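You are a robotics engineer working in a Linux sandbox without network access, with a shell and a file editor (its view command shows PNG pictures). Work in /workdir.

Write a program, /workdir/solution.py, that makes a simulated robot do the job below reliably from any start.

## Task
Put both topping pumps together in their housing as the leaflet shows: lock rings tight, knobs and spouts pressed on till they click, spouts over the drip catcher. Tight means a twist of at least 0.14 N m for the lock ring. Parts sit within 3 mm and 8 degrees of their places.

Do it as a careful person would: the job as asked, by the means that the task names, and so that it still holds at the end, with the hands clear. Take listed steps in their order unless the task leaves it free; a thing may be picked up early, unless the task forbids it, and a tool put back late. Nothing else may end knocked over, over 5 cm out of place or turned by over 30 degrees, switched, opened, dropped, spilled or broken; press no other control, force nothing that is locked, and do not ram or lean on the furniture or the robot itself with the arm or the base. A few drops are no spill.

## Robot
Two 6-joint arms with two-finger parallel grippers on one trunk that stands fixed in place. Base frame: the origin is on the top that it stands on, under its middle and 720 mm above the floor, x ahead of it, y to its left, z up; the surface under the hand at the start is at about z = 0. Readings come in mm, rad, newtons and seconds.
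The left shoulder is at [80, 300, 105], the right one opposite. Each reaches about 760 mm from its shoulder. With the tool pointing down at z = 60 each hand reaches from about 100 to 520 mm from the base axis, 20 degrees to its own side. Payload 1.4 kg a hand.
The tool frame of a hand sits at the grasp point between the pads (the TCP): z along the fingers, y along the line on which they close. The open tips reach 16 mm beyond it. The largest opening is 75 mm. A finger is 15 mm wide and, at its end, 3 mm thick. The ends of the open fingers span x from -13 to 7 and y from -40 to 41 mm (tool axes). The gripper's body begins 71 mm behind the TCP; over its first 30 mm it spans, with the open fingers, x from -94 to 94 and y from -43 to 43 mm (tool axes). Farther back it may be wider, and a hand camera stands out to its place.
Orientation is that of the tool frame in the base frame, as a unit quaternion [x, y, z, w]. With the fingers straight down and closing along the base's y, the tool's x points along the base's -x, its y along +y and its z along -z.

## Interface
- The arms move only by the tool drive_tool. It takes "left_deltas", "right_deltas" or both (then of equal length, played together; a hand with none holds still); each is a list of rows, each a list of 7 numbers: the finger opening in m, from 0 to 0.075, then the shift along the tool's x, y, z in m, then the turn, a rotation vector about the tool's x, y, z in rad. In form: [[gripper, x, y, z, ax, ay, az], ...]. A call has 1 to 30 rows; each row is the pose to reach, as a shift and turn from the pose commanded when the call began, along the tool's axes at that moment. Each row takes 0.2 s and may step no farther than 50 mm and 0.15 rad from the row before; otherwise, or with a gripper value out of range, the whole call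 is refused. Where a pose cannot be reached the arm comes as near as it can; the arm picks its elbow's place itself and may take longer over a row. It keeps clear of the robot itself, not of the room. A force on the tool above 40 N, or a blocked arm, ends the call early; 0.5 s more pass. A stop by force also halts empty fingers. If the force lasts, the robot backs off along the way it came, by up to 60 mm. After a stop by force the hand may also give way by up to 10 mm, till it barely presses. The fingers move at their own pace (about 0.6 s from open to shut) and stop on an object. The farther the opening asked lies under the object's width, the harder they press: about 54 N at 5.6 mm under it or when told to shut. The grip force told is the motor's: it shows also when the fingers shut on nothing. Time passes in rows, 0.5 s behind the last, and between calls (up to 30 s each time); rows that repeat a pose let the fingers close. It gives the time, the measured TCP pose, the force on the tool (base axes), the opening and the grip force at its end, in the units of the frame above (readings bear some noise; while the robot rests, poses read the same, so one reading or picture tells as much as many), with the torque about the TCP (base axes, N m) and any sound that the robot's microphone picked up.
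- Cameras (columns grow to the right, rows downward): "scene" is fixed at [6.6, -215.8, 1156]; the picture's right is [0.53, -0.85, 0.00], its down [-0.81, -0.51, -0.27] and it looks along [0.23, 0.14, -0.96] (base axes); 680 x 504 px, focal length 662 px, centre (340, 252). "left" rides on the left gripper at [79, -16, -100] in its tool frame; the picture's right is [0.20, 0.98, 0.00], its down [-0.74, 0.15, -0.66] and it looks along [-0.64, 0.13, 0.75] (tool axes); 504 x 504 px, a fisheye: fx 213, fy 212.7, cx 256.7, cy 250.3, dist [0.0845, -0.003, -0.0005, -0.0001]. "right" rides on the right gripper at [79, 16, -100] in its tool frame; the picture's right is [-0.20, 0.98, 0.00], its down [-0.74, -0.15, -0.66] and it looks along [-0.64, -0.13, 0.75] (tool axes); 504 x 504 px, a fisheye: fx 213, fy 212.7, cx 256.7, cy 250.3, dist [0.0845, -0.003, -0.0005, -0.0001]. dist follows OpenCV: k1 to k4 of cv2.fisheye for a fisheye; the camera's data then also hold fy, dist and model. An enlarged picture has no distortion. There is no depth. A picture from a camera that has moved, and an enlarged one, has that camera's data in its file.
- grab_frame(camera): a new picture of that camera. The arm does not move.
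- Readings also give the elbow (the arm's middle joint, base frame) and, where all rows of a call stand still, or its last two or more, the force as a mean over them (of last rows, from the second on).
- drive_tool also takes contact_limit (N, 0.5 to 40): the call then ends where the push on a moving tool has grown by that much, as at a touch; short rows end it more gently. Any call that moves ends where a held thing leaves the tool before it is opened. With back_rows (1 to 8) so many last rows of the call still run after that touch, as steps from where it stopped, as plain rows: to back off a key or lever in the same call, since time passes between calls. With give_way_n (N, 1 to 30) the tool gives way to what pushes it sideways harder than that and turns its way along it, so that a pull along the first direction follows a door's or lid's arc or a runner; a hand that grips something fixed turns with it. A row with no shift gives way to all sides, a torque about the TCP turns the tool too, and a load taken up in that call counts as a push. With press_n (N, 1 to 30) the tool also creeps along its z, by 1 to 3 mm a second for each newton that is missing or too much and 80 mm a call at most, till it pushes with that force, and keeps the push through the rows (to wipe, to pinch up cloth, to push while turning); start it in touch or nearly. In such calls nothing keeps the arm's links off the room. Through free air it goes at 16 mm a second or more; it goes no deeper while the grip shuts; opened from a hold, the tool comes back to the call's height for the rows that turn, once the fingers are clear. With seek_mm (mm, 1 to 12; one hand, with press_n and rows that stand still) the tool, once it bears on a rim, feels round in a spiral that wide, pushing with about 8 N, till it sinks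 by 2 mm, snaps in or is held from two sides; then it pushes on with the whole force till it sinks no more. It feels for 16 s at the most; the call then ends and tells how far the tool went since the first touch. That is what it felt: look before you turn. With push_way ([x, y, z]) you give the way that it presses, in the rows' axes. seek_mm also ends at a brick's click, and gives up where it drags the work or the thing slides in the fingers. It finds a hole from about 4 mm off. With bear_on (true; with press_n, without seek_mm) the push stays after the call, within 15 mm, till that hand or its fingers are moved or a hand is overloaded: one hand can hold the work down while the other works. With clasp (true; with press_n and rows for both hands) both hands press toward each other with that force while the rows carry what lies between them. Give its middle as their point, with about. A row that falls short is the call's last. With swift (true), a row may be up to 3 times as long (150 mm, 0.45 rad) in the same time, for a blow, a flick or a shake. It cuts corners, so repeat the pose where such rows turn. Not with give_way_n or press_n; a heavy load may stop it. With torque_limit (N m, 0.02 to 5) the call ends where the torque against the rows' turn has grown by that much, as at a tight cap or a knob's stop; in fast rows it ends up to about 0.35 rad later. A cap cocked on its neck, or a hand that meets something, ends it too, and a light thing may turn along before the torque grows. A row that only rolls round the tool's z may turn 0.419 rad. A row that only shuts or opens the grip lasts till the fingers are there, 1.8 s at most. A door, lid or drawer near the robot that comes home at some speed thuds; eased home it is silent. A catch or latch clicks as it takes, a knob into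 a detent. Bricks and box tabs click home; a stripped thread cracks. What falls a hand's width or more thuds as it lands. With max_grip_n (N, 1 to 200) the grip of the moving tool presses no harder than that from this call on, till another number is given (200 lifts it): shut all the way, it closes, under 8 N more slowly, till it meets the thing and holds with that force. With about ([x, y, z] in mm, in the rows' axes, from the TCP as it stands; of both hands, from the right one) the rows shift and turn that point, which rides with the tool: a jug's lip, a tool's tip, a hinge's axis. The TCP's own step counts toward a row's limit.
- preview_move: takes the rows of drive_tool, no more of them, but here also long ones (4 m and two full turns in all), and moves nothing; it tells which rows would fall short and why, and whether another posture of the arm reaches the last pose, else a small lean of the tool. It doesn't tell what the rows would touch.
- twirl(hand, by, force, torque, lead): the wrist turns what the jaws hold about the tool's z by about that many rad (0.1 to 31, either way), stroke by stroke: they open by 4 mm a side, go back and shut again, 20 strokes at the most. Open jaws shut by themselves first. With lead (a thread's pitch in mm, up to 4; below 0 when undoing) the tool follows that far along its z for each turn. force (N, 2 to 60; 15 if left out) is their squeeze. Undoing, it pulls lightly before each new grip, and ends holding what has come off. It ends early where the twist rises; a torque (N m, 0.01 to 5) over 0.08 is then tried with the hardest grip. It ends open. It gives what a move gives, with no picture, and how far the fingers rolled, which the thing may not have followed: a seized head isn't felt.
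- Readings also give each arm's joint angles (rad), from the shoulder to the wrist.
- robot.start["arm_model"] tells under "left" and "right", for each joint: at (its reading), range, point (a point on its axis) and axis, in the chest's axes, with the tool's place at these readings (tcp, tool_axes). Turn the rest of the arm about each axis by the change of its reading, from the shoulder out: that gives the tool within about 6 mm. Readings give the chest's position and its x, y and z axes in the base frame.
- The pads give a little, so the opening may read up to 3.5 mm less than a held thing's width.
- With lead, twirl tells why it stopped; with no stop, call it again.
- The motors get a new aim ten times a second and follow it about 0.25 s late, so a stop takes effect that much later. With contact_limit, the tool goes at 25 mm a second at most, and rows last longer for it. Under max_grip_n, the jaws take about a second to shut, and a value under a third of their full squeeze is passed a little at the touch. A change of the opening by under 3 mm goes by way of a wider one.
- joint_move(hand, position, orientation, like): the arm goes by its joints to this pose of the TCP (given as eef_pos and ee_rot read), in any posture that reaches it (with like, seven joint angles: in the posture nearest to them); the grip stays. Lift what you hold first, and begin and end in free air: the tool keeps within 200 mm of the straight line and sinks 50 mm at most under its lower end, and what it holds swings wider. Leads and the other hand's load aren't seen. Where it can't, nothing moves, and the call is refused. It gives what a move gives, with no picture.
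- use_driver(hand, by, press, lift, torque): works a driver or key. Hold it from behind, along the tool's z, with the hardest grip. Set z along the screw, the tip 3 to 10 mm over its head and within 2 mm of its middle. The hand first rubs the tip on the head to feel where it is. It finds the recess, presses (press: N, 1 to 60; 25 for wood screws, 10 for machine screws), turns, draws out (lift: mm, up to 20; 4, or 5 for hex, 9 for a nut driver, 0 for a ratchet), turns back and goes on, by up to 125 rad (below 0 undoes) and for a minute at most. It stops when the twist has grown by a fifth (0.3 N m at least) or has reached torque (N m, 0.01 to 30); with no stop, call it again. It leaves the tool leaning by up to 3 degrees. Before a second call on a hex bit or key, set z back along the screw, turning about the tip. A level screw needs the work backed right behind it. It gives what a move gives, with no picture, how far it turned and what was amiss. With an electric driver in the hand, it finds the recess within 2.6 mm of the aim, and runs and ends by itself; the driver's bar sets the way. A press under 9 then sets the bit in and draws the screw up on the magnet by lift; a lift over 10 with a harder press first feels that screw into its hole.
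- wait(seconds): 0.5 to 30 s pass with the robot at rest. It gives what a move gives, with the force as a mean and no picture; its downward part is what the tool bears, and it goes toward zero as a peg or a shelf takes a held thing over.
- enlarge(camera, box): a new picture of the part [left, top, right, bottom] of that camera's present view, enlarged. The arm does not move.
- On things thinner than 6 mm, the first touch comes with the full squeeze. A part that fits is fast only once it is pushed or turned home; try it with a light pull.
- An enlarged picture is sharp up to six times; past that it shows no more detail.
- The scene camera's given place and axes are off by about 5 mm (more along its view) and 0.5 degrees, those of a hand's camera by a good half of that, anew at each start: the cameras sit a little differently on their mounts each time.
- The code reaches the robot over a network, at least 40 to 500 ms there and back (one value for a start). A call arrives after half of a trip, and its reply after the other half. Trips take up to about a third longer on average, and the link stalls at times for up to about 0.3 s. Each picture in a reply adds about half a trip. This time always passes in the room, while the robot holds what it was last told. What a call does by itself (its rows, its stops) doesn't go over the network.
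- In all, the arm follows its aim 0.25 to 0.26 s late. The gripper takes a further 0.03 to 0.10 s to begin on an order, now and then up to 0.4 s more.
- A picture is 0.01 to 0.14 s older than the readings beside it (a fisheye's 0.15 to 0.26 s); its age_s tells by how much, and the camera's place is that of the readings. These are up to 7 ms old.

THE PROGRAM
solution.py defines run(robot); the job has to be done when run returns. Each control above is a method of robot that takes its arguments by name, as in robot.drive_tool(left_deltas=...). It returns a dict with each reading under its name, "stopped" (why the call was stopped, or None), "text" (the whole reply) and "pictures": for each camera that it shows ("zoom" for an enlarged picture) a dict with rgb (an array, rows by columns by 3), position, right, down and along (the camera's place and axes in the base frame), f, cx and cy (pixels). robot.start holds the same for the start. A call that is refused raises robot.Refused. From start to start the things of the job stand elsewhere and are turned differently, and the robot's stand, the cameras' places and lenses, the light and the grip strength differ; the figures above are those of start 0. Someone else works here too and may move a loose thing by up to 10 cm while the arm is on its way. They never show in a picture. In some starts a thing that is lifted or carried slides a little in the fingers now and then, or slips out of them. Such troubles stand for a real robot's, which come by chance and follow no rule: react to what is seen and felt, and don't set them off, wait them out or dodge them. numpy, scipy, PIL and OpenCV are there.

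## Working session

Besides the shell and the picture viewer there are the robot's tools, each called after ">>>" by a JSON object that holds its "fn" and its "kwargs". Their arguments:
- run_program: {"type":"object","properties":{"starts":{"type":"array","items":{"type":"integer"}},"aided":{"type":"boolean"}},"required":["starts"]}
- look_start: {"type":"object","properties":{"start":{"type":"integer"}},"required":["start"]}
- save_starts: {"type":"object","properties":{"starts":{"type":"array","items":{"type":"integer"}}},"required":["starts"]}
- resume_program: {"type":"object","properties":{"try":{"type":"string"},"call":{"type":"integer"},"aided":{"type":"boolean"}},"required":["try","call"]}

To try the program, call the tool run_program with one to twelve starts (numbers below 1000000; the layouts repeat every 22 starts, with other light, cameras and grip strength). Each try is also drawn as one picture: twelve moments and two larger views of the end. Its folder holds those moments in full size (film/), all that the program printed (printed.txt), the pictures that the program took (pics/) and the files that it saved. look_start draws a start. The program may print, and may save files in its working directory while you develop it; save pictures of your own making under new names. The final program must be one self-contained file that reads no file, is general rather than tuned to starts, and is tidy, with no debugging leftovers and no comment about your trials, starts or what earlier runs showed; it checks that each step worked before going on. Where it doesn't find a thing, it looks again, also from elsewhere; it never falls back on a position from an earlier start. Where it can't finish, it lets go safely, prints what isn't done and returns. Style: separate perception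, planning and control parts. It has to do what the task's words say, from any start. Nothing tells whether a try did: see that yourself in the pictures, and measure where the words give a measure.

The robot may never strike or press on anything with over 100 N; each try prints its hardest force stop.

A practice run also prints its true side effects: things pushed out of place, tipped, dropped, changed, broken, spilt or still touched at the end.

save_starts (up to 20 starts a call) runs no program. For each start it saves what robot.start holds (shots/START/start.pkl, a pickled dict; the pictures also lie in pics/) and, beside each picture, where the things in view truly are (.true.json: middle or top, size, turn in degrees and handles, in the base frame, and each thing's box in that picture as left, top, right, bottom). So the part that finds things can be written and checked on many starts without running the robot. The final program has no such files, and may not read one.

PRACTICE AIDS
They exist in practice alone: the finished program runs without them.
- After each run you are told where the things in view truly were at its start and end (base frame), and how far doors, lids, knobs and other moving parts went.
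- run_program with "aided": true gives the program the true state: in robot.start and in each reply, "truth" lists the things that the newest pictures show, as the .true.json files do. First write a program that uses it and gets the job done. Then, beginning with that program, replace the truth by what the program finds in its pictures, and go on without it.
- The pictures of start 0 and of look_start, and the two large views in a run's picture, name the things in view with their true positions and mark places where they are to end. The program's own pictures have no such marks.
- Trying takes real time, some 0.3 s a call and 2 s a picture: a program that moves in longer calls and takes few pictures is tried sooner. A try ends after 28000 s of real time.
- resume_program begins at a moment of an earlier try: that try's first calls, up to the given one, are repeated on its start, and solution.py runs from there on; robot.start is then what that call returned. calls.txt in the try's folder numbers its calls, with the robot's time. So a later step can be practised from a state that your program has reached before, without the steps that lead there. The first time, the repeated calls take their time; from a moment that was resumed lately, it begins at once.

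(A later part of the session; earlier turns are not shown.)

```bash
cd /workdir && ls -la *.npy | tail -8 && ps aux | grep train | head -3 && wc -l src/*.py
```

```text
-rw-r--r-- 1 agent agent 1683072 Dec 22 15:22 w2.npy
-rw-r--r-- 1 agent agent 1683072 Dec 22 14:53 w2_start.npy
-rw-r--r-- 1 agent agent 1683072 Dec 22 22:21 w3.npy
-rw-r--r-- 1 agent agent 1683072 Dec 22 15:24 w3_start.npy
-rw-r--r-- 1 agent agent 1683072 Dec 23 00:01 w4.npy
-rw-r--r-- 1 agent agent 1683072 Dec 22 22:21 w4_start.npy
-rw-r--r-- 1 agent agent 1683072 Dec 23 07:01 w5.npy
-rw-r--r-- 1 agent agent 1683072 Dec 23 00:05 w5_start.npy
agent    18120  0.0  0.0   4320  2600 ?        S    07:06   0:00 grep train
   320 src/0_models.py
   706 src/1_perception.py
   633 src/2_planning.py
   127 src/3_control.py
   767 src/4_task.py
  2553 total
```

```bash
cd /workdir && sed -n 1,520p src/4_task.py
```

```text
# ======================================================================================================
# TASK
# ======================================================================================================

ASIDE = [-1.5, 0.0, 1.0, 1.45, 0.0, 0.0]
SURVEY = [[-0.07, -0.01, 1.77, 1.16, -0.61, 1.78], [-1.15, -0.2, 1.86, 1.09, -0.43, 1.75],
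          [-1.64, -0.44, 2.12, 1.41, -0.74, 1.26], [-1.6, -0.41, 1.96, 1.47, -0.25, 1.79],
          [0.75, -0.43, 1.84, 1.46, 0.02, 1.52], [0.36, 0.4, 1.13, 1.32, 0.33, -1.24],
          [0.82, -0.19, 1.81, 1.36, 0.46, -1.55], [-0.2, 0.09, 1.71, 1.18, 0.52, -1.74],
          [-1.03, -0.46, 1.92, 1.47, 0.22, -1.47]]
ASIDES = (0j, 0j, 1.8 + 0j, -0.9 + 1.6j, -0.9 - 1.6j, -3 + 0j, 1.5 + 2.6j, 1.5 - 2.6j)
CAUGHT = 4.5      # a part that stays this far over its aim has caught on something
IN_LINE = 6.5     # one that ends farther beside its aim has missed its hole
HEADROOM = 20.0   # a small part arrives this much higher, as it may have sunk in the fingers on the way


class Handler:
    """Looking, taking and letting go."""

    def __init__(self, robot):
        self.rig = Rig(robot)
        self.world = World({hand: self.rig.mount(hand) for hand in HANDS})
        self.random = np.random.default_rng(1)

    @property
    def held(self):
        return next((thing for thing in self.world.things if thing.hand), None)

    def load(self, hand):
        return self.held if self.held and self.held.hand == hand else None

    def weight(self, hand):
        return HANDLING[self.held.kind].weight if self.load(hand) else 0.0

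    def tool(self, hand):
        return self.world.cameras[hand].links(self.rig.joints(hand))[-1]

    def space(self, hand):
        return Space(self.world, hand, [self.rig.joints(OTHER[hand])])

    def joints_for(self, hand, tools):
        joints = self.world.cameras[hand].solve(tools)
        if (joint_room(hand, joints) < -0.02).any():
            raise Setback("the place is out of reach")
        return joints

    # ---- Moving

    def travel(self, hand, goal):
        """Goes to a posture round all that is in the way. Tells whether there was a way."""
        start, load = self.rig.joints(hand), self.load(hand)
        if abs(goal - start).max() < 0.02:
            return True
        space, opening = self.space(hand), load.width if load else self.rig.opening[hand]
        path = space.path(start, goal, opening, load, self.random)
        if path is None:
            return False
        path = divided(path, 12)
        speeds = np.interp(space.clearance(path[1:], opening, load), [4, 15, space.FAR], [60, 100, 200 if load else 240])
        try:
            self.rig.move({hand: path[1:]}, speeds, self.weight(hand))
        except Setback:
            if not self.rig.slipped:
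                self.turn_back(hand, path)
            raise
        return True

    def turn_back(self, hand, path):
        """Goes a little way back along a path on which something stopped the hand, and looks what is there."""
        spot, behind = self.tool(hand)[:3, 3], path[:max(1, self.progress(hand, path))][::-1]
        near = norm(tool_pose(hand, behind)[:, :3, 3] - spot, axis=1) < 50
        if load := self.load(hand):
            load.failed_grasps += (inv(load.in_hand),)
        self.rig.move({hand: behind[:1 + np.cumprod(near).sum()]}, 60, self.weight(hand))
        self.look(hand, spot)

    def progress(self, hand, joints):
        """Which of these postures the hand has."""
        return norm(joints - self.rig.joints(hand), axis=1).argmin()

    def travel_to(self, hand, tool):
        """Travels to a tool pose, sending the other arm aside if it is in the way."""
        goal, other = self.joints_for(hand, tool), OTHER[hand]
        apart = least_gap(self.space(hand).balls(goal, FULL_OPENING, self.load(hand)),
                          self.space(other).balls(self.rig.joints(other), FULL_OPENING))
        if (apart > 20 or self.load(other)) and self.travel(hand, goal):
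            return
        if not (self.travel(other, mirrored(other, ASIDE)) and self.travel(hand, goal)):
            if load := self.load(hand):
                load.failed_grasps += (inv(load.in_hand),)
            raise Setback("there is no clear way")

    def reach(self, hand, *tools, speed=80, free=True):
        """Goes through tool poses in straight lines."""
        line = [self.tool(hand)]
        for tool in tools:
            line += list(nudged(line[-1], np.outer(np.arange(1, 9) / 8, step_between(line[-1], tool))))
        self.rig.move({hand: self.joints_for(hand, np.array(line[1:]))}, speed, self.weight(hand), free)

    def back_off(self, hand, lifting=True):
        """Leaves along the fingers, or lifts a held part, as far as the arm can."""
        tool, ways = self.tool(hand), np.linspace(0, STAND_OFF, 9)
        tools = shift(z=ways) @ tool if lifting and self.load(hand) else tool @ shift(z=-ways)
        joints = self.world.cameras[hand].solve(tools)
        joints = joints[:1 + np.cumprod(joint_room(hand, joints[1:]) > 0).sum()]
        gaps = self.space(hand).clearance(joints, self.rig.width(hand), self.load(hand))
        gaps = gaps[np.cumprod(gaps > min(0, gaps[0]) - 2) > 0]
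        if farthest := np.argmax(gaps.clip(None, 12) + 0.1 * np.arange(len(gaps))):
            self.reach(hand, tools[farthest])

    # ---- Looking

    def view(self, camera, box=None):
        picture = self.rig.picture(camera, box)
        if camera == "scene":
            return self.world.add_view(camera, picture)
        opening = None if self.rig.opening[camera] < 15 else self.rig.width(camera)
        return self.world.add_view(camera, picture, self.rig.joints(camera), opening)

    def close_up(self, camera, point):
        """A list with an enlarged view of a point, if the camera has it in sight."""
        if camera == "scene":
            pose = camera_pose(self.rig.robot.start["pictures"][camera])
        else:
            pose = self.tool(camera) @ self.world.cameras[camera].mount
        box = self.rig.box_around(camera, carry(inv(pose), point[None])[0], 270)
        return [self.view(camera, box)] if box else []

    def look(self, hand, point=None, closely=False):
        """Takes the hand's view and, of a point, enlarged views with the other cameras, and updates the world."""
        self.world.remember(keep=5)
        cameras = [] if point is None else ["scene", OTHER[hand], hand][:2 + closely]
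        views = [view for camera in cameras for view in self.close_up(camera, point)] + [self.view(hand)]
        self.world.adjust()
        if part := self.held:
            tool = self.tool(part.hand)
            guesses = [(tool @ grip, gripped(tool, grip)) for grip in slips(tool, part.in_hand)]
            part.evidence = self.world.follow(part, views, guesses).sum()
            part.in_hand = inv(tool) @ part.pose
        if self.world.revise(views):
            self.world.adjust()
        return views

    def scan(self):
        """The scene camera's view of the table, in enlarged tiles."""
        picture = self.rig.robot.start["pictures"]["scene"]
        table = np.mgrid[-40:621:60, -800:641:60, 0:101:100].reshape(3, -1).T
        pixels = pixels_of(picture, carry(inv(camera_pose(picture)), table))
        size = np.array(picture["rgb"].shape[1::-1])
        corners = [size * (x, y) for x in (0, 0.32, 0.64) for y in (0, 0.32, 0.64)]
        return [self.view("scene", np.r_[corner, corner + 0.36 * size].astype(int).tolist()) for corner in corners
                if (abs(pixels - corner - 0.18 * size) < 0.16 * size).all(1).any()]

    def survey(self):
        """Finds the things and calibrates the arms, from postures above everything on the table."""
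        world, rig = self.world, self.rig
        rig.move({hand: [np.r_[rig.joints(hand)[0], 0.1, 1.1, 1.45, 0, rig.joints(hand)[5]], mirrored(hand, ASIDE)]
                  for hand in HANDS}, 200)
        world.discover(self.scan())
        world.adjust()
        for posture in SURVEY:
            rig.move({hand: [mirrored(hand, posture)] for hand in HANDS}, 220)
            for hand in HANDS:
                self.view(hand)
            world.adjust()
            world.discover(world.views, [kind for kind, shape in SHAPES.items() if shape.flat])
        for _ in range(2):
            for view in world.views:
                world.register(view)
            world.adjust(4)
            for thing in list(world.things):
                world.forget(thing)
            world.discover(world.views)
            world.adjust(4)

    def inspect(self, point):
        """Looks at a point with a free hand, from a new side."""
        postures, free = {hand: self.rig.joints(hand) for hand in HANDS}, [hand for hand in HANDS if not self.load(hand)]
        for hand, goal in plan_looks(self.world, postures, free, point, self.random):
            if self.travel(hand, goal):
                return self.look(hand, point, closely=True)
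        return []

    def search(self, kind, hints):
        """Looks for a missing thing: where there are hints first, then all over the table. Tells whether it was found."""
        grid = np.mgrid[80:541:230, -690:571:210, 10:11].reshape(3, -1).T
        points, known = [*hints, *hints, None, *self.random.permutation(grid), None], len(self.world.all(kind))
        while points and len(self.world.all(kind)) == known:
            point = points.pop(0)
            if self.scan() if point is None else self.inspect(point):
                self.world.discover([view for view in self.world.views if view.number >= self.world.last_loss])
                fresh = [spot for spot in self.world.hints(kind) if all(norm(spot - hint) > 70 for hint in hints)]
                hints, points = hints + fresh[:1], fresh[:1] * 2 + points
        return len(self.world.all(kind)) > known

    def post_watcher(self, hand, tools, point, anew=False):
        """Sets the other hand where it sees a point and leaves room for this one's tool poses."""
        other = OTHER[hand]
        postures = [self.rig.joints(hand), *self.joints_for(hand, np.array(tools))]
        choices = plan_watch(self.world, other, self.rig.joints(other), postures, point, self.random, anew)
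        any(self.travel(other, goal) for goal in [*choices, mirrored(other, ASIDE)])

    # ---- Taking and letting go

    def approach(self, move):
        """Brings the open fingers round a part, by sight."""
        part, hand, planned = move.part, move.hand, move.take
        part.failed_takes += (planned,)   # until it has worked
        self.rig.opening[hand] = Space(self.world, hand).roomiest_opening(planned, move.grasp["width"])
        self.travel_to(hand, planned @ shift(z=-STAND_OFF))
        needed = 0.4 if len(part.shape.marks) < 3 else 0.9
        unseen = all(support_for(part, self.look(hand, point, closely=True)) < needed for point in (None, part.middle))
        if unseen and not (part.fitted or part.hand):
            if all(support_for(part, self.inspect(part.middle)) < needed for _ in range(2)):
                self.world.forget(part)
                self.search(part.kind, [part.middle])
            raise Setback(f"the {part.kind} wasn't seen where it had been")
        for nearness in (2, 4, 5):
            if not close_to(move.take, planned, 7, 0.15):
                part.failed_takes = part.failed_takes[:-1]
                raise Setback(f"the {part.kind} doesn't lie as planned")
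            self.reach(hand, move.take @ shift(z=0.8 * (inv(move.take) @ self.tool(hand))[Z, 3]), move.take)
            if not close_to(self.tool(hand), move.take, 6, 0.1):
                break
            self.look(hand)
            if close_to(self.tool(hand), move.take, nearness, 0.025 * nearness):
                return
        self.back_off(hand)
        self.disturbed(part, hand)
        raise Setback(f"the fingers didn't get round the {part.kind}")

    def disturbed(self, part, hand):
        """Looks anew for a part that the fingers may have pushed."""
        self.world.remember()
        self.world.loosen(part, spread=part.belief and ADRIFT)
        self.look(hand, part.middle)

    def take(self, move):
        part, hand, width = move.part, move.hand, move.grasp["width"]
        self.approach(move)
        self.world.remember()
        opening = self.rig.opening[hand]
        if not max(0.4, width - 5) < self.rig.grip(hand, HANDLING[part.kind].squeeze) < width + 5.5:
            self.rig.open(hand, opening)
            self.back_off(hand)
            self.disturbed(part, hand)
            raise Setback(f"the fingers missed the {part.kind}")
        if giver := part.hand:
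            self.rig.open(giver, opening_for(self.rig.width(giver) + 8))
        self.world.loosen(part)
        part.failed_takes, part.bias = (), 0j
        amiss = to_step(inv(self.tool(hand)) @ move.take) * [1, 0, 1, 0, 1, 0]   # the pads set the rest right
        part.hand, part.in_hand, part.width = hand, to_pose(amiss) @ inv(move.grasp["pose"]), self.rig.width(hand)
        if giver:
            self.reach(giver, self.tool(giver) @ shift(z=-STAND_OFF))
        elif part.lift and not self.rig.clicked:
            x, y, z = way_out(part)
            part.origins = (Place(shift(x, y) @ part.pose, cost=15),) if part.lift == LIFT else part.origins
            self.reach(hand, *shift(x, y, [0, z]) @ self.tool(hand))
            part.lift = LIFT

    def let_go(self, part):
        hand = part.hand
        self.world.remember()
        self.rig.relax(hand)
        part.pose, part.hand = self.tool(hand) @ part.in_hand, None
        self.rig.open(hand, Space(self.world, hand).roomiest_opening(self.tool(hand), part.width + 1))
        self.world.loosen(part)

    def look_at_load(self, move):
        """Looks at the held part over its place; at a slender one from other sides too, till it is seen.

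        If the opening has changed since the grip, it has moved and must be seen clearly."""
        part, hand, evidence = move.part, move.hand, 0.0
        moved = abs(self.rig.width(hand) - part.width) > 0.3
        for attempt in range(3):
            if attempt:
                self.post_watcher(hand, [move.give, self.tool(hand)], move.place.mouth, anew=True)
            self.look(hand, move.place.mouth, closely=part.shape.radius < 60)
            evidence += part.evidence
            if evidence > (1.2 if moved else 0.3) or not (HANDLING[part.kind].slender and move.place.base):
                return
        if moved:
            part.failed_grasps += 2 * (inv(part.in_hand),)
            self.back_off(hand)
            raise Setback(f"the {part.kind} isn't seen in the fingers")

    def align(self, move, height):
        """Brings the held part, by sight, right over its place."""
        part, hand = move.part, move.hand
        for _ in range(4):
            self.look_at_load(move)
            _, room = Space(self.world, hand).clearances(self.joints_for(hand, move.give[None]), part.width)
            if room < -9 or not close_to(inv(part.in_hand), move.grasp["pose"], 6, 0.15):
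                raise Setback(f"the {part.kind} slid in the fingers")
            wanted = shift(z=height) @ move.give
            if close_to(part.pose, wanted @ part.in_hand, 3.5, 0.05):
                return
            if not close_to(self.tool(hand), wanted, 25 + HEADROOM / 2, 0.3):
                raise Setback("the place has moved")
            self.reach(hand, wanted)

    def height(self, move):
        """How far the held part is over its place."""
        return self.tool(move.hand)[Z, 3] - move.give[Z, 3]

    def lower(self, move, height, depth, aside=0j, feel=False):
        """Lowers the held part between two heights over its place. Gives how far it fell short."""
        hand, gate = move.hand, max(depth, height - 20)
        self.align(move, height)
        self.reach(hand, *shift(aside.real, aside.imag, [height, gate]) @ move.give, speed=25, free=False)
        if feel and self.height(move) > gate + CAUGHT and gate < depth + CAUGHT:   # else the soft arm creeps forward
            self.rig.push(hand, self.joints_for(hand, shift(aside.real, aside.imag, [self.height(move)]) @ move.give), 5)
        if feel and self.height(move) > gate + CAUGHT:
            self.rig.seek(hand, -self.tool(hand)[Z, :3])
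            aside = complex(*(self.tool(hand) - move.give)[:2, 3])
        if gate > depth and self.height(move) < gate + CAUGHT:
            self.reach(hand, shift(aside.real, aside.imag, depth) @ move.give, speed=50, free=False)
        return self.height(move) - depth

    def withdraw(self, move, height):
        self.reach(move.hand, shift(z=height - self.height(move)) @ self.tool(move.hand))

    def insert(self, move, height, depth, feel_from=len(ASIDES), caught=CAUGHT, play=np.inf):
        """Lowers the held part into or onto something. Where it catches, it is tried a little aside and watched
        from elsewhere, and from a given attempt on it feels round for the hole."""
        part = move.part
        for attempt, aside in enumerate(ASIDES):
            sank = self.lower(move, height, depth, part.bias + aside, feel=attempt >= feel_from) < caught
            beside = complex(*((self.tool(move.hand) - move.give) @ part.in_hand)[:2, 3])
            if self.rig.clicked or sank and abs(beside) < play:
                return
            if abs(beside) > play:   # down the rim's outer side, so the hole is the other way
                part.bias = 0.5 * part.bias - 2.5 * beside / abs(beside)
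            self.withdraw(move, height)
            if attempt % 3 == 2:
                self.post_watcher(move.hand, [move.give, self.tool(move.hand)], move.place.mouth, anew=True)
        part.failed_grasps += (inv(part.in_hand),)
        raise Setback("it didn't go in")

    def set_down(self, move):
        self.travel_to(move.hand, shift(z=move.place.rise) @ move.give)
        move.part.bias = 0j
        if move.place.base:
            self.insert(move, move.place.rise, -1.5, feel_from=0, caught=8, play=IN_LINE + 2)
        elif self.lower(move, move.place.rise, -1.5) > 16:
            self.back_off(move.hand)
            move.part.stopovers = ()
            raise Setback("something is in the way")
        self.let_go(move.part)
        self.back_off(move.hand)
        self.look(move.hand, move.part.middle)

    def touch_up(self, part, place, spread, daring):
        """Slides or swivels a part where it stands. The soft arm aims beyond by as much as friction holds it back."""
        if not (move := plan_touch_up(self.world, part, place, daring)):
            raise Setback("no grasp was found")
        self.post_watcher(move.hand, [move.take, move.give], part.middle)
        self.take(move)
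        aim = move.give
        try:
            for _ in range(7):
                self.rig.move({move.hand: self.joints_for(move.hand, aim[None])}, 25, free=False)
                aim = nudged(aim, step_between(self.tool(move.hand), move.give))
                if close_to(self.tool(move.hand), move.give, 5, 0.05):
                    break
        finally:
            self.let_go(part)
            self.world.loosen(part, spread=spread)
        self.back_off(move.hand)
        self.look(move.hand, part.middle)

    def hand_over(self, move):
        self.travel_to(move.hand, move.give)
        self.look(move.hand, move.place.pose[:3, 3])
        self.take(replace(move, hand=OTHER[move.hand], grasp=move.place.next_grasp, start_turn=np.eye(4)))


@dataclass
class Step:
    """One step of the leaflet."""
    kind: str
    base: str            # the kind of thing that the part goes into or onto
    seat: tuple          # its place there; x is mirrored for the left pump
    stops: tuple         # heights above that place at which it is lined up
    drop: float = 0.0    # the height at which it is let go
    sides: tuple = (-1, 1)
    clicks: bool = False
    feel_from: int = len(ASIDES)   # the first attempt that feels round; a long part would swivel in the fingers
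    play: float = 5.0    # how far aside of its place it may be seen


STEPS = [
    Step("jar", "housing", (51.7, 33, 12), (80,)),
    BODIES := Step("body", "jar", (0, 16, 14), (98, 18), feel_from=1),
    Step("ball", "body", (0, 0, 2), (126,), drop=120),
    Step("spring", "body", (0, 0, 8), (116,), drop=84, feel_from=5),
    Step("plunger", "body", (0, 0, 78), (46,), feel_from=4, play=14),
    Step("ring", "body", (0, 0, 108), (63, 14), play=10),
    Step("brown knob", "plunger", (0, 0, 74), (18,), sides=(-1,), clicks=True, feel_from=2),
    Step("red knob", "plunger", (0, 0, 74), (18,), sides=(1,), clicks=True, feel_from=2),
    SPOUTS := Step("spout", "body", (0, -54.3, 91.4), (19,), clicks=True, feel_from=0),
    CATCHER := Step("catcher", "housing", (0, -67.8, 9), (14,), sides=(0,)),
]
# The parts that go into the housing with a corner leading: that corner, and its way in legs, each under the height that
# it must get below. Each point: how far it is beyond its place along x, y and z, and how steeply the part dips toward it
# along x and y.
LEAD_INS = {
    "jar": ((0, 55), {68: [(-6, -6, 77, 0, 0.13), (-6, -6, 63, 0, 0.13)], 64: [(-6, 5, 62, 0, 0.13), (-6, 5, 59, 0, 0)],
                      19: [(-3, 2, 45, 0, 0), (4, 0, 36, -0.025, 0), (4, 0, 13, -0.04, 0)], 14: [(0, 0, -1.5, 0, 0)]}),
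    "catcher": ((90, 26), {5.8: [(-6, -5.5, 10, 0.04, 0.14), (-6, -5.5, 1, 0.04, 0.14)],
                           3.4: [(8, 7, 1, 0.04, 0.14), (7, 6, 0, 0.04, 0), (6, 4, -1, 0, -0.02), (0, 0, -1.5, 0, 0)]}),
}
THREAD = 4 * PI   # a ring turns this far till it is tight
TWIST = 0.2       # N m: it is tight when it withstands this twice in a row, each time with a fresh grip


class Assembly(Handler):
    """The leaflet's steps."""
    PATIENCE = 14   # setbacks for each part; for all together five times as many

    def __init__(self, robot):
        super().__init__(robot)
        self.fitted = {}   # (kind, side) -> the part
        self.setbacks = 0
        self.done = set()  # (kind, side) of those that are also tight, clicked home and turned right

    def open_sides(self, step):
        return [side for side in step.sides if (step.kind, side) not in self.fitted]

    def place(self, step, side):
        base = self.fitted.get((step.base, side)) or self.world.all(step.base)[0]
        x, y, z = step.seat
        return Place(shift(side * x, y, z + step.drop), step.stops[0] - step.drop, base)

    def assemble(self):
        self.survey()
        for kind, hints in [(kind, self.world.hints(kind)) for kind in self.world.missing()]:
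            if kind in self.world.missing():
                self.search(kind, hints)
        self.persist("housing", self.set_housing)
        for count, step in enumerate(STEPS + [SPOUTS], 1):   # the catcher passes the spouts, so they are checked again
            while any(map(self.open_sides, STEPS[:count])):
                self.persist(step.kind, self.make_move)
            for side in step.sides:
                if finish := {"ring": self.tighten, "spout": self.point_spout}.get(step.kind):
                    self.persist(step.kind, finish, step, side)
                self.done.add((step.kind, side))

    def persist(self, kind, action, *subject):
        """Repeats an action, with ever less berth, until it tells that it is through."""
        spent, upset = 0, False
        while spent < (self.PATIENCE if self.setbacks < 5 * self.PATIENCE or kind == "hands" else 0):
            try:
                if upset:
                    self.recover()
                if action(*subject, daring=min(spent // 2, 3)):
                    return
                spent, upset = spent + 0.5, False
            except Setback as setback:
                print(f"{kind}: {setback}")
                spent, upset, self.setbacks = spent + 1, True, self.setbacks + 1
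        raise Setback(f"too many setbacks with the {kind}")

    def set_housing(self, daring):
        """Draws the housing a little way if its tray reaches under an arm's foot. Tells whether the tray is free."""
        if not (self.world.all("housing") or self.search("housing", self.world.hints("housing"))):
            raise Setback("it wasn't found")
        housing = self.world.all("housing")[0]
        gap, way = away_from_feet(carry(self.seat(CATCHER, 0), SHAPES["catcher"].hull))
        if not (free := gap >= 9 or daring > 0):
            housing.lift = 0.0
            self.touch_up(housing, Place(shift(*(17 - gap) * way + 3 * UP) @ housing.pose, 0.0), None, daring)
        return free

    def make_move(self, daring):
        """Brings a part of the first open step to its place, or nearer to it. Tells whether it is there."""
        step = next(filter(self.open_sides, STEPS))
        if self.held and self.held.kind != step.kind:
            self.put_aside(daring)
        for kind in (step.base, step.kind):
            if not [thing for thing in self.world.all(kind) if kind == step.base or not thing.fitted]:
                if not self.search(kind, self.world.hints(kind)):
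                    raise Setback(f"the {kind} wasn't found")
        parts = [self.held] if self.held else [part for part in self.world.all(step.kind) if not part.fitted]
        places = {self.place(step, side): side for side in self.open_sides(step)}
        for part, place in product(parts, places):
            if step.clicks and self.rig.clicked and norm((part.pose - place.pose)[:3, 3]) < 20:   # home at a later touch
                self.leave_fitted(step, part, place, places[place], part.hand)
                return True
        self.rig.clicked = False
        move = plan_move(self.world, parts, list(places), self.random)
        if not move:
            self.inspect(parts[self.random.integers(len(parts))].middle)
            raise Setback("no grasp was found")
        taking = [] if self.held else [move.take @ shift(z=-STAND_OFF), move.take]
        self.post_watcher(move.hand, [*taking, move.give, shift(z=move.place.rise) @ move.give], move.place.mouth)
        if not self.held:
            self.take(move)
        if self.rig.clicked:
            return False
        if move.place in places:
            self.put_in(step, move, places[move.place])
        elif move.place.next_grasp is None:
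            self.set_down(move)
        else:
            self.hand_over(move)
        return move.place in places

    def put_in(self, step, move, side):
        part, hand = move.part, move.hand
        arrivals = shift(z=move.place.rise + np.array([0, HEADROOM * (part.shape.radius < 60)])) @ move.give
        costs = Space(self.world, hand).rate([arrivals], np.full(2, part.width))
        self.travel_to(hand, arrivals[np.argmin(costs - [0, 0.8])])
        try:
            {"jar": self.slip_in, "catcher": self.slip_in, "ring": self.thread_on}.get(step.kind, self.push_in)(step, move)
        except Setback:
            self.check_seat(BODIES, side, self.look(hand, move.place.mouth))
```

```bash
cd /workdir && sed -n 520,770p src/4_task.py; cat src/3_control.py
```

```text
            self.check_seat(BODIES, side, self.look(hand, move.place.mouth))
            raise
        self.leave_fitted(step, part, move.place, side, hand)

    def leave_fitted(self, step, part, place, side, hand):
        """Lets go of a part in its place, and looks whether it sits there."""
        if part.hand:
            self.let_go(part)
        part.fitted, part.lift = True, 0.0 if step.clicks or step.kind == "ring" else place.rise
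        self.fitted[step.kind, side], self.rig.clicked = part, False
        self.world.forget(part)
        self.reckon_fitted()
        if hand:
            self.back_off(hand)
        views = self.look(hand, place.mouth) if hand else self.inspect(place.mouth)
        for checked in {step.kind: step, BODIES.kind: BODIES}.values():
            self.check_seat(checked, side, views)

    def reckon_fitted(self):
        """All that is in the housing may have shifted a little; what has just gone in is expected at its seat."""
        self.world.loosen(self.world.all("housing")[0])
        for step in STEPS:
            for side in set(step.sides) - set(self.open_sides(step)):
                part, seat = self.fitted[step.kind, side], self.seat(step, side)
                if part not in self.world.things:
                    part.pose = seat
                    self.world.admit(part)
                elif step.kind in ("jar", "body"):
                    part.pose = rigid((levelling(part.pose[:3, Z]) @ part.pose)[:3, :3], [*part.pose[:2, 3], seat[Z, 3]])
                self.world.loosen(part, spread=SEATED)

    def push_in(self, step, move):
        stops = [stop - step.drop for stop in step.stops]
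        for height, depth in zip(stops, stops[1:] + [0 if step.drop or step.clicks else -1.5]):
            self.insert(move, height, depth, step.feel_from, play=IN_LINE if step.clicks else np.inf)
        if step.clicks:
            self.press_home(move)

    def slip_in(self, step, move):
        """Lowers a part with one corner leading, and lets the housing's walls guide it."""
        hand, place, space = move.hand, move.place, Space(self.world, move.hand)
        corner, legs = LEAD_INS[step.kind]
        choices = [((x, y), share) for x in (-1, 1) for y in (-1, 1) for share in (1, 0.6, 0.35)
                   if x * place.offset[X, 3] >= 0]

        def tools(leg, signs, share):
            x, y, z, dip_x, dip_y = (np.array(leg) * [*signs, 1, *signs]).T
            pivot = place.pose @ shift(*np.multiply(corner, signs))
            return pivot @ shift(x, y, z) @ turn(X, -share * dip_y) @ turn(Y, share * dip_x) @ inv(pivot) @ move.give

        def ease(choice):
            """Where there is room, a steep dip is best; where there is none, whatever comes nearest."""
            joints = space.model.solve(tools(np.minimum(np.vstack([*legs.values()][:2]), [3, 3, 100, 1, 1]), *choice))
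            if not (room := joint_room(hand, joints).min()) > 0:
                return -1
            room = min(room, (space.clearances(joints, move.part.width) + np.c_[[8, 3]]).min() / 150)
            return room + choice[1] * (room > 0)

        for choice in sorted(choices, key=ease, reverse=True)[:2] * 2:
            self.align(move, place.rise)
            if ease(choice) < -0.02:
                continue
            for limit, leg in legs.items():
                way = tools(leg, *choice)
                self.reach(hand, *way, speed=30, free=False)
                if self.tool(hand)[Z, 3] - way[-1, Z, 3] + leg[-1][Z] > limit:
                    break
            else:
                return
            self.withdraw(move, place.rise)
        move.part.failed_grasps += (inv(move.part.in_hand),)
        raise Setback("it didn't go in")

    def thread_on(self, step, move):
        """Brings a ring over the rod and onto the neck. Once there it takes the thread and must not rise again."""
        plunger = min(self.world.all("plunger"), key=lambda thing: norm(thing.middle - move.place.mouth))
        self.insert(replace(move, place=Place(shift(z=66), base=plunger)), 26, -19, feel_from=2)
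        self.lower(move, step.stops[1], -1.5, feel=True)

    def press_home(self, move):
        """Presses the held part down, ever harder and rocking it, while it is seen to be in line, till it clicks."""
        part, hand = move.part, move.hand
        for force, rocking in ((5, 0), (9, 0), (9, 0.06), (14, 0.06), (20, 0), (0, 0)):
            if self.rig.clicked:
                return
            if force != 5:
                self.look(hand, move.place.mouth)
            in_line = shift(z=self.height(move)) @ move.give @ part.in_hand
            if not close_to(self.tool(hand) @ part.in_hand, in_line, IN_LINE, 0.2):
                break
            if not force:
                self.let_go(part)   # it stays where it is, for a new grip
                self.world.loosen(part, spread=ADRIFT)
                part.lift = move.place.rise
                break
            sides = round_about((0, 0, 0), 8)
            tilts = np.array([*(sides @ turn(X, rocking) @ inv(sides)), np.eye(4)])
            joints = self.world.cameras[hand].solve(in_line @ tilts @ inv(part.in_hand))
            joints = joints[joint_room(hand, joints) > -0.02]
            if not len(joints) or self.rig.push(hand, joints, force):
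                break
        self.rig.relax(hand)
        if not self.rig.clicked:
            part.failed_grasps += (inv(part.in_hand),)
            self.back_off(hand)
            raise Setback("it didn't click")

    def seat(self, step, side):
        return shift(z=-step.drop) @ self.place(step, side).pose

    def check_seat(self, step, side, views):
        """Looks whether a part sits where it should. If it is twice seen elsewhere, it counts as loose again."""
        if not (part := self.fitted.get((step.kind, side))):
            return
        for needed in (1.0, 2.0):
            pose = self.world.astray(part, self.seat(step, side), step.play, views, needed)
            if pose is None:
                return
            if needed < 2:
                views = views + self.inspect(pose[:3, 3])
        nearby = norm((pose - self.seat(step, side))[:3, 3]) < 12 + 0.9 * part.shape.radius and lean(pose) < 0.5
        if part.lift or not nearby:
            del self.fitted[step.kind, side]
            part.fitted, part.lift = False, part.lift if nearby else LIFT
            self.world.loosen(part, pose, nearby and ADRIFT)
            for (kind, its_side), rider in self.fitted.items():
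                if step is BODIES and its_side == side and kind != "jar":
                    self.world.forget(rider)
            raise Setback(f"the {part.kind} doesn't sit in its place")

    def point_spout(self, step, side, daring):
        """Looks where a spout points, and swivels it if that isn't straight over the tray."""
        spout, place = self.fitted["spout", side], replace(self.place(step, side), rise=0.0)
        self.world.remember()
        self.world.loosen(spout, spread=SWIVELLING)
        views = []
        while len(views) < 12 and (new_views := self.inspect(spout.middle)):
            views += new_views
            guesses = [(spout.pose @ turn(Z, yaw), near_to(place.pose, SWIVELLING)) for yaw in (0, 0.5, -0.5, 1, -1)]
            if self.world.follow(spout, views, guesses)[-2:].sum() > 1.2 - 0.25 * daring:   # the marks at the nozzle
                break
        else:
            raise Setback("the spout wasn't seen well")
        if abs(step_between(spout.pose, place.pose)[3 + Z]) < 0.075 + 0.015 * daring:
            return True
        self.touch_up(spout, place, SWIVELLING, daring)
        return False

    def tighten(self, _, side, daring):
        """Screws a ring on, stroke by stroke, till a fresh grip can't turn it any more."""
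        ring = self.fitted["ring", side]
        if not (stroke := plan_stroke(self.world, ring, daring)):
            raise Setback("there is no room to turn it")
        hand, arc, entry = stroke
        self.post_watcher(hand, ring.pose @ arc[::4], ring.middle)
        self.rig.opening[hand] = opening_for(RING_WIDTH)
        self.travel_to(hand, ring.pose @ arc[entry] @ shift(z=-STAND_OFF))
        self.look(hand)
        halfway = shift(z=105 + (self.fitted["body", side].pose - ring.pose)[Z, 3]) @ ring.pose
        self.reach(hand, halfway @ arc[entry])
        joints, proofs, resisted = self.joints_for(hand, halfway @ arc), 0, ring.screwed > 0
        self.world.remember()
        self.world.loosen(ring, halfway, SCREWED)
        for _ in range(24):
            spinning = ring.screwed > 1.4 * THREAD   # then it lies on the neck without having taken the thread
            turned, resisted = self.stroke(hand, joints, TWIST, short=resisted, feel=spinning)
            ring.screwed = ring.screwed * (resisted or not spinning) + turned
            proofs = proofs + 1 if resisted and turned < 0.7 else 0
            if proofs == 2:
                if ring.screwed > 0.7 * THREAD:
                    break
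                ring.screwed, proofs = max(0, ring.screwed - self.stroke(hand, joints[::-1], 1.0)[0]), 0   # cocked
        self.swing(hand, joints, entry)
        self.back_off(hand)
        if proofs < 2:
            raise Setback("it didn't get tight")
        return True

    def swing(self, hand, joints, goal):
        """Takes the open hand along an arc of postures to one of them."""
        now = self.progress(hand, joints)
        self.rig.move({hand: joints[np.linspace(now, goal, abs(now - goal) + 1).round().astype(int)]}, 240)

    def stroke(self, hand, joints, twist, short=False, feel=False):
        """Turns a ring along an arc of postures. Gives how far the hand went, and whether the ring withstood the twist.

        A short stroke ends before fingers that slip on a tight ring could roll off it."""
        self.swing(hand, joints, 0)
        way, width = joints[:6] if short else joints, self.rig.grip(hand, 200)
        stopped = strained = False
        if abs(width - RING_WIDTH) < 6:
            if feel:
                self.rig.seek(hand, -self.tool(hand)[Z, :3])
            at_rest = self.rig.torque(hand)[Z]
            stopped = self.rig.follow({hand: way + joint_give(hand, way, -3 * UP)}, 180, rest=1, torque_limit=twist)
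            strained = self.rig.torque(hand)[Z] - at_rest > 1.4 * twist or self.rig.width(hand) < width - 0.9
        empty = abs(self.rig.width(hand) - RING_WIDTH) > 6
        self.rig.relax(hand)
        self.rig.open(hand, opening_for(RING_WIDTH))
        if empty or stopped and "torque" not in stopped:
            raise Setback("the fingers missed it" if empty else stopped)
        return self.progress(hand, joints) * ARC_STEP, bool(stopped or strained)

    def recover(self):
        """Gets the hands clear after a setback."""
        for hand in HANDS:
            for lifting in (True, False):
                self.check_load()
                if Space(self.world, hand).clearance(self.rig.joints(hand)[None], self.rig.width(hand))[0] < 8:
                    with suppress(Setback):
                        self.back_off(hand, lifting)
        self.check_load()

    def check_load(self):
        """Looks for the held part if it has slipped out of the fingers."""
        part = self.held
        if part and (self.rig.slipped or self.rig.width(part.hand) < 0.4 * part.width):
            hand, part.hand, self.rig.slipped = part.hand, None, False
            self.world.forget(part)
            self.rig.open(hand, opening_for(part.width))
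            self.back_off(hand)
            self.search(part.kind, [self.tool(hand)[:3, 3] * [1, 1, 0.1]])

    def put_aside(self, daring):
        if not (move := plan_set_down(self.world, self.held, self.random, 2 * daring, as_held=daring > 1)):
            raise Setback("there is no room to set it down")
        self.set_down(move)

    def clear_hands(self, daring):
        """Sets down what is held and takes both hands away."""
        if self.held:
            self.put_aside(daring)
        return all([self.travel(hand, mirrored(hand, ASIDE)) for hand in HANDS * 2][2:])


def run(robot):
    job = Assembly(robot)
    for stage in (job.assemble, lambda: job.persist("hands", job.clear_hands)):
        try:
            job.recover()
            stage()
        except Setback as setback:
            print(f"Stopped: {setback}.")
    undone = [("left ", "", "right ")[side + 1] + step.kind for step in STEPS for side in step.sides
              if (step.kind, side) not in job.done]
    print("Not done: " + ", ".join(undone) if undone else "Both pumps are put together.")




# ======================================================================================================
# CONTROL
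# ======================================================================================================

class Setback(Exception):
    """A step didn't go as planned; it can be planned anew."""


class Rig:
    """The calls to the robot, in joint angles as they are read."""

    def __init__(self, robot):
        self.robot, self.reading = robot, robot.start
        self.aim = {hand: self.joints(hand) for hand in HANDS}   # what the motors were last told
        self.lag = {hand: np.zeros(6) for hand in HANDS}         # how far a loaded arm stays behind that
        self.opening = dict.fromkeys(HANDS, FULL_OPENING)
        self.slipped = False                                     # a part has left the fingers since the last grip
        self.clicked = False                                     # one has clicked home since the last was fitted

    def joints(self, hand):
        return mirrored(hand, np.delete(self.reading[f"{hand}_joint angles"], 2) - [0, 0, 0, 0, PI / 2, 0])

    def width(self, hand):
        return self.reading[f"{hand}_width"]

    def torque(self, hand):
        return self.reading[f"{hand}_ft_torque"]

    def mount(self, hand):
        return inv(tool_pose(hand, self.joints(hand))) @ camera_pose(self.robot.start["pictures"][hand])

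    def picture(self, camera, box=None):
        reply = self.robot.enlarge(camera=camera, box=box) if box else self.robot.grab_frame(camera=camera)
        return reply["pictures"]["zoom" if box else camera]

    def box_around(self, camera, point, size):
        """The part of a camera's view that shows so many mm around a point in its axes, or None."""
        picture = self.robot.start["pictures"][camera]
        if not in_picture(picture, point, 8):
            return None
        for half in range(126, 41, -2):
            centre = pixels_of(picture, point).clip(half, np.array(picture["rgb"].shape[1::-1]) - half)
            rays = rays_of(picture, centre + half * np.array([(-1, -1), (-1, 1), (1, -1), (1, 1)]))
            if np.ptp(rays[:, :2] / rays[:, 2:], axis=0).max() * point[Z] < size:
                break
        return np.r_[centre - half, centre + half].astype(int).tolist()

    def drive(self, rows, **options):
        """Takes the hands through rows of joint angles. Gives why they were stopped, or None."""
        for at in range(0, len(next(iter(rows.values()))), 30):
            for hand, joints in rows.items():
                steps = to_step(inv(tool_pose(hand, self.aim[hand])) @ tool_pose(hand, joints[at:at + 30]))
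                openings = np.full(len(steps), self.opening[hand])
                options[f"{hand}_deltas"] = np.c_[openings / 1000, steps[:, :3] / 1000, steps[:, 3:]].tolist()
            try:
                self.reading = self.robot.drive_tool(**options)
            except self.robot.Refused as refusal:
                raise Setback(f"a move was refused: {refusal}") from refusal
            stopped = self.reading["stopped"]
            self.clicked |= any(sound in str(self.reading.get("heard")) for sound in ("snap", "click"))
            self.slipped |= "left the tool" in str(stopped)
            for hand, joints in rows.items():
                goal, short = joints[at:at + 30][-1], f"{hand} hand out of reach" in self.reading["text"]
                if short and not close_to(*tool_pose(hand, np.array([goal, self.joints(hand)])), 7, 0.06):
                    stopped = stopped or "the arm fell short"
                self.aim[hand] = self.joints(hand) if stopped else goal
            if stopped:
                return stopped
        return None

    def follow(self, paths, speed, rest=0, **options):
        """Drives along paths of joint angles at so many mm a second on each leg, then rests for some rows."""
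        timed = {}
        for hand, path in paths.items():
            fine = divided(np.vstack([self.aim[hand], path]), 10)
            tools = tool_pose(hand, fine)
            steps = to_step(inv(tools[:-1]) @ tools[1:])
            lengths = np.maximum(norm(steps[:, :3], axis=1), 340 * norm(steps[:, 3:], axis=1))
            timed[hand] = fine, np.r_[0, np.cumsum(lengths.reshape(-1, 10) / np.reshape(speed, (-1, 1)) + 1e-9)]
        count = int(max(times[-1] for _, times in timed.values()) / 0.2) + 2
        share = np.r_[np.arange(0.5, count - 1), count - 1, [count - 1] * rest] / (count - 1)
        return self.drive({hand: np.array([np.interp(share * times[-1], times, angles) for angles in fine.T]).T
                           for hand, (fine, times) in timed.items()}, **options)

    def move(self, paths, speed, weight=0.0, free=True):
        """Moves along paths, making up for a load's weight. Unless free, the hand may end in touch."""
        lift = {hand: joint_give(hand, np.array(path), weight * UP) for hand, path in paths.items()}
        stopped = self.follow({hand: path + lift[hand] + self.lag[hand] for hand, path in paths.items()}, speed, rest=1)
        if stopped:
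            raise Setback(stopped)
        for hand in paths if free else ():
            behind = self.aim[hand] - lift[hand][-1] - self.joints(hand)
            if weight:
                self.lag[hand] += 0.7 * (behind.clip(-0.06, 0.06) - self.lag[hand])
            else:
                self.aim[hand] = self.aim[hand] - 0.7 * behind

    def push(self, hand, joints, force, speed=40, **options):
        """Aims so that the hand, standing at these joint angles, presses straight down with this force."""
        return self.follow({hand: joints + joint_give(hand, joints, -force * UP)}, speed, rest=2, **options)

    def seek(self, hand, down):
        """Feels round for a hole under the held part; down is given in the tool's axes."""
        if not self.drive({hand: self.aim[hand][None]}, press_n=5, seek_mm=5, push_way=down.tolist()):
            self.aim[hand] = self.joints(hand)
            self.push(hand, self.aim[hand], 6, speed=6, contact_limit=0.5)   # only a stop tells where the aim is
        self.lag[hand] = np.zeros(6)

    def grip(self, hand, squeeze):
        self.opening[hand], self.slipped = 0.0, False
        self.drive({hand: self.aim[hand][None]}, max_grip_n=squeeze)
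        return self.width(hand)

    def relax(self, hand):
        """Stops pressing, so that the hand won't spring when it lets go."""
        self.lag[hand] = np.zeros(6)
        self.follow({hand: self.joints(hand)}, 80)

    def open(self, hand, opening):
        """Opens the fingers, but only as far as they go without pressing on anything."""
        self.opening[hand], self.lag[hand] = float(opening), np.zeros(6)
        self.drive({hand: self.aim[hand][None]})
        if self.width(hand) < opening - 5:
            self.opening[hand] = max(self.width(hand) - 3.5, 0.0)
            self.drive({hand: self.aim[hand][None]})
```

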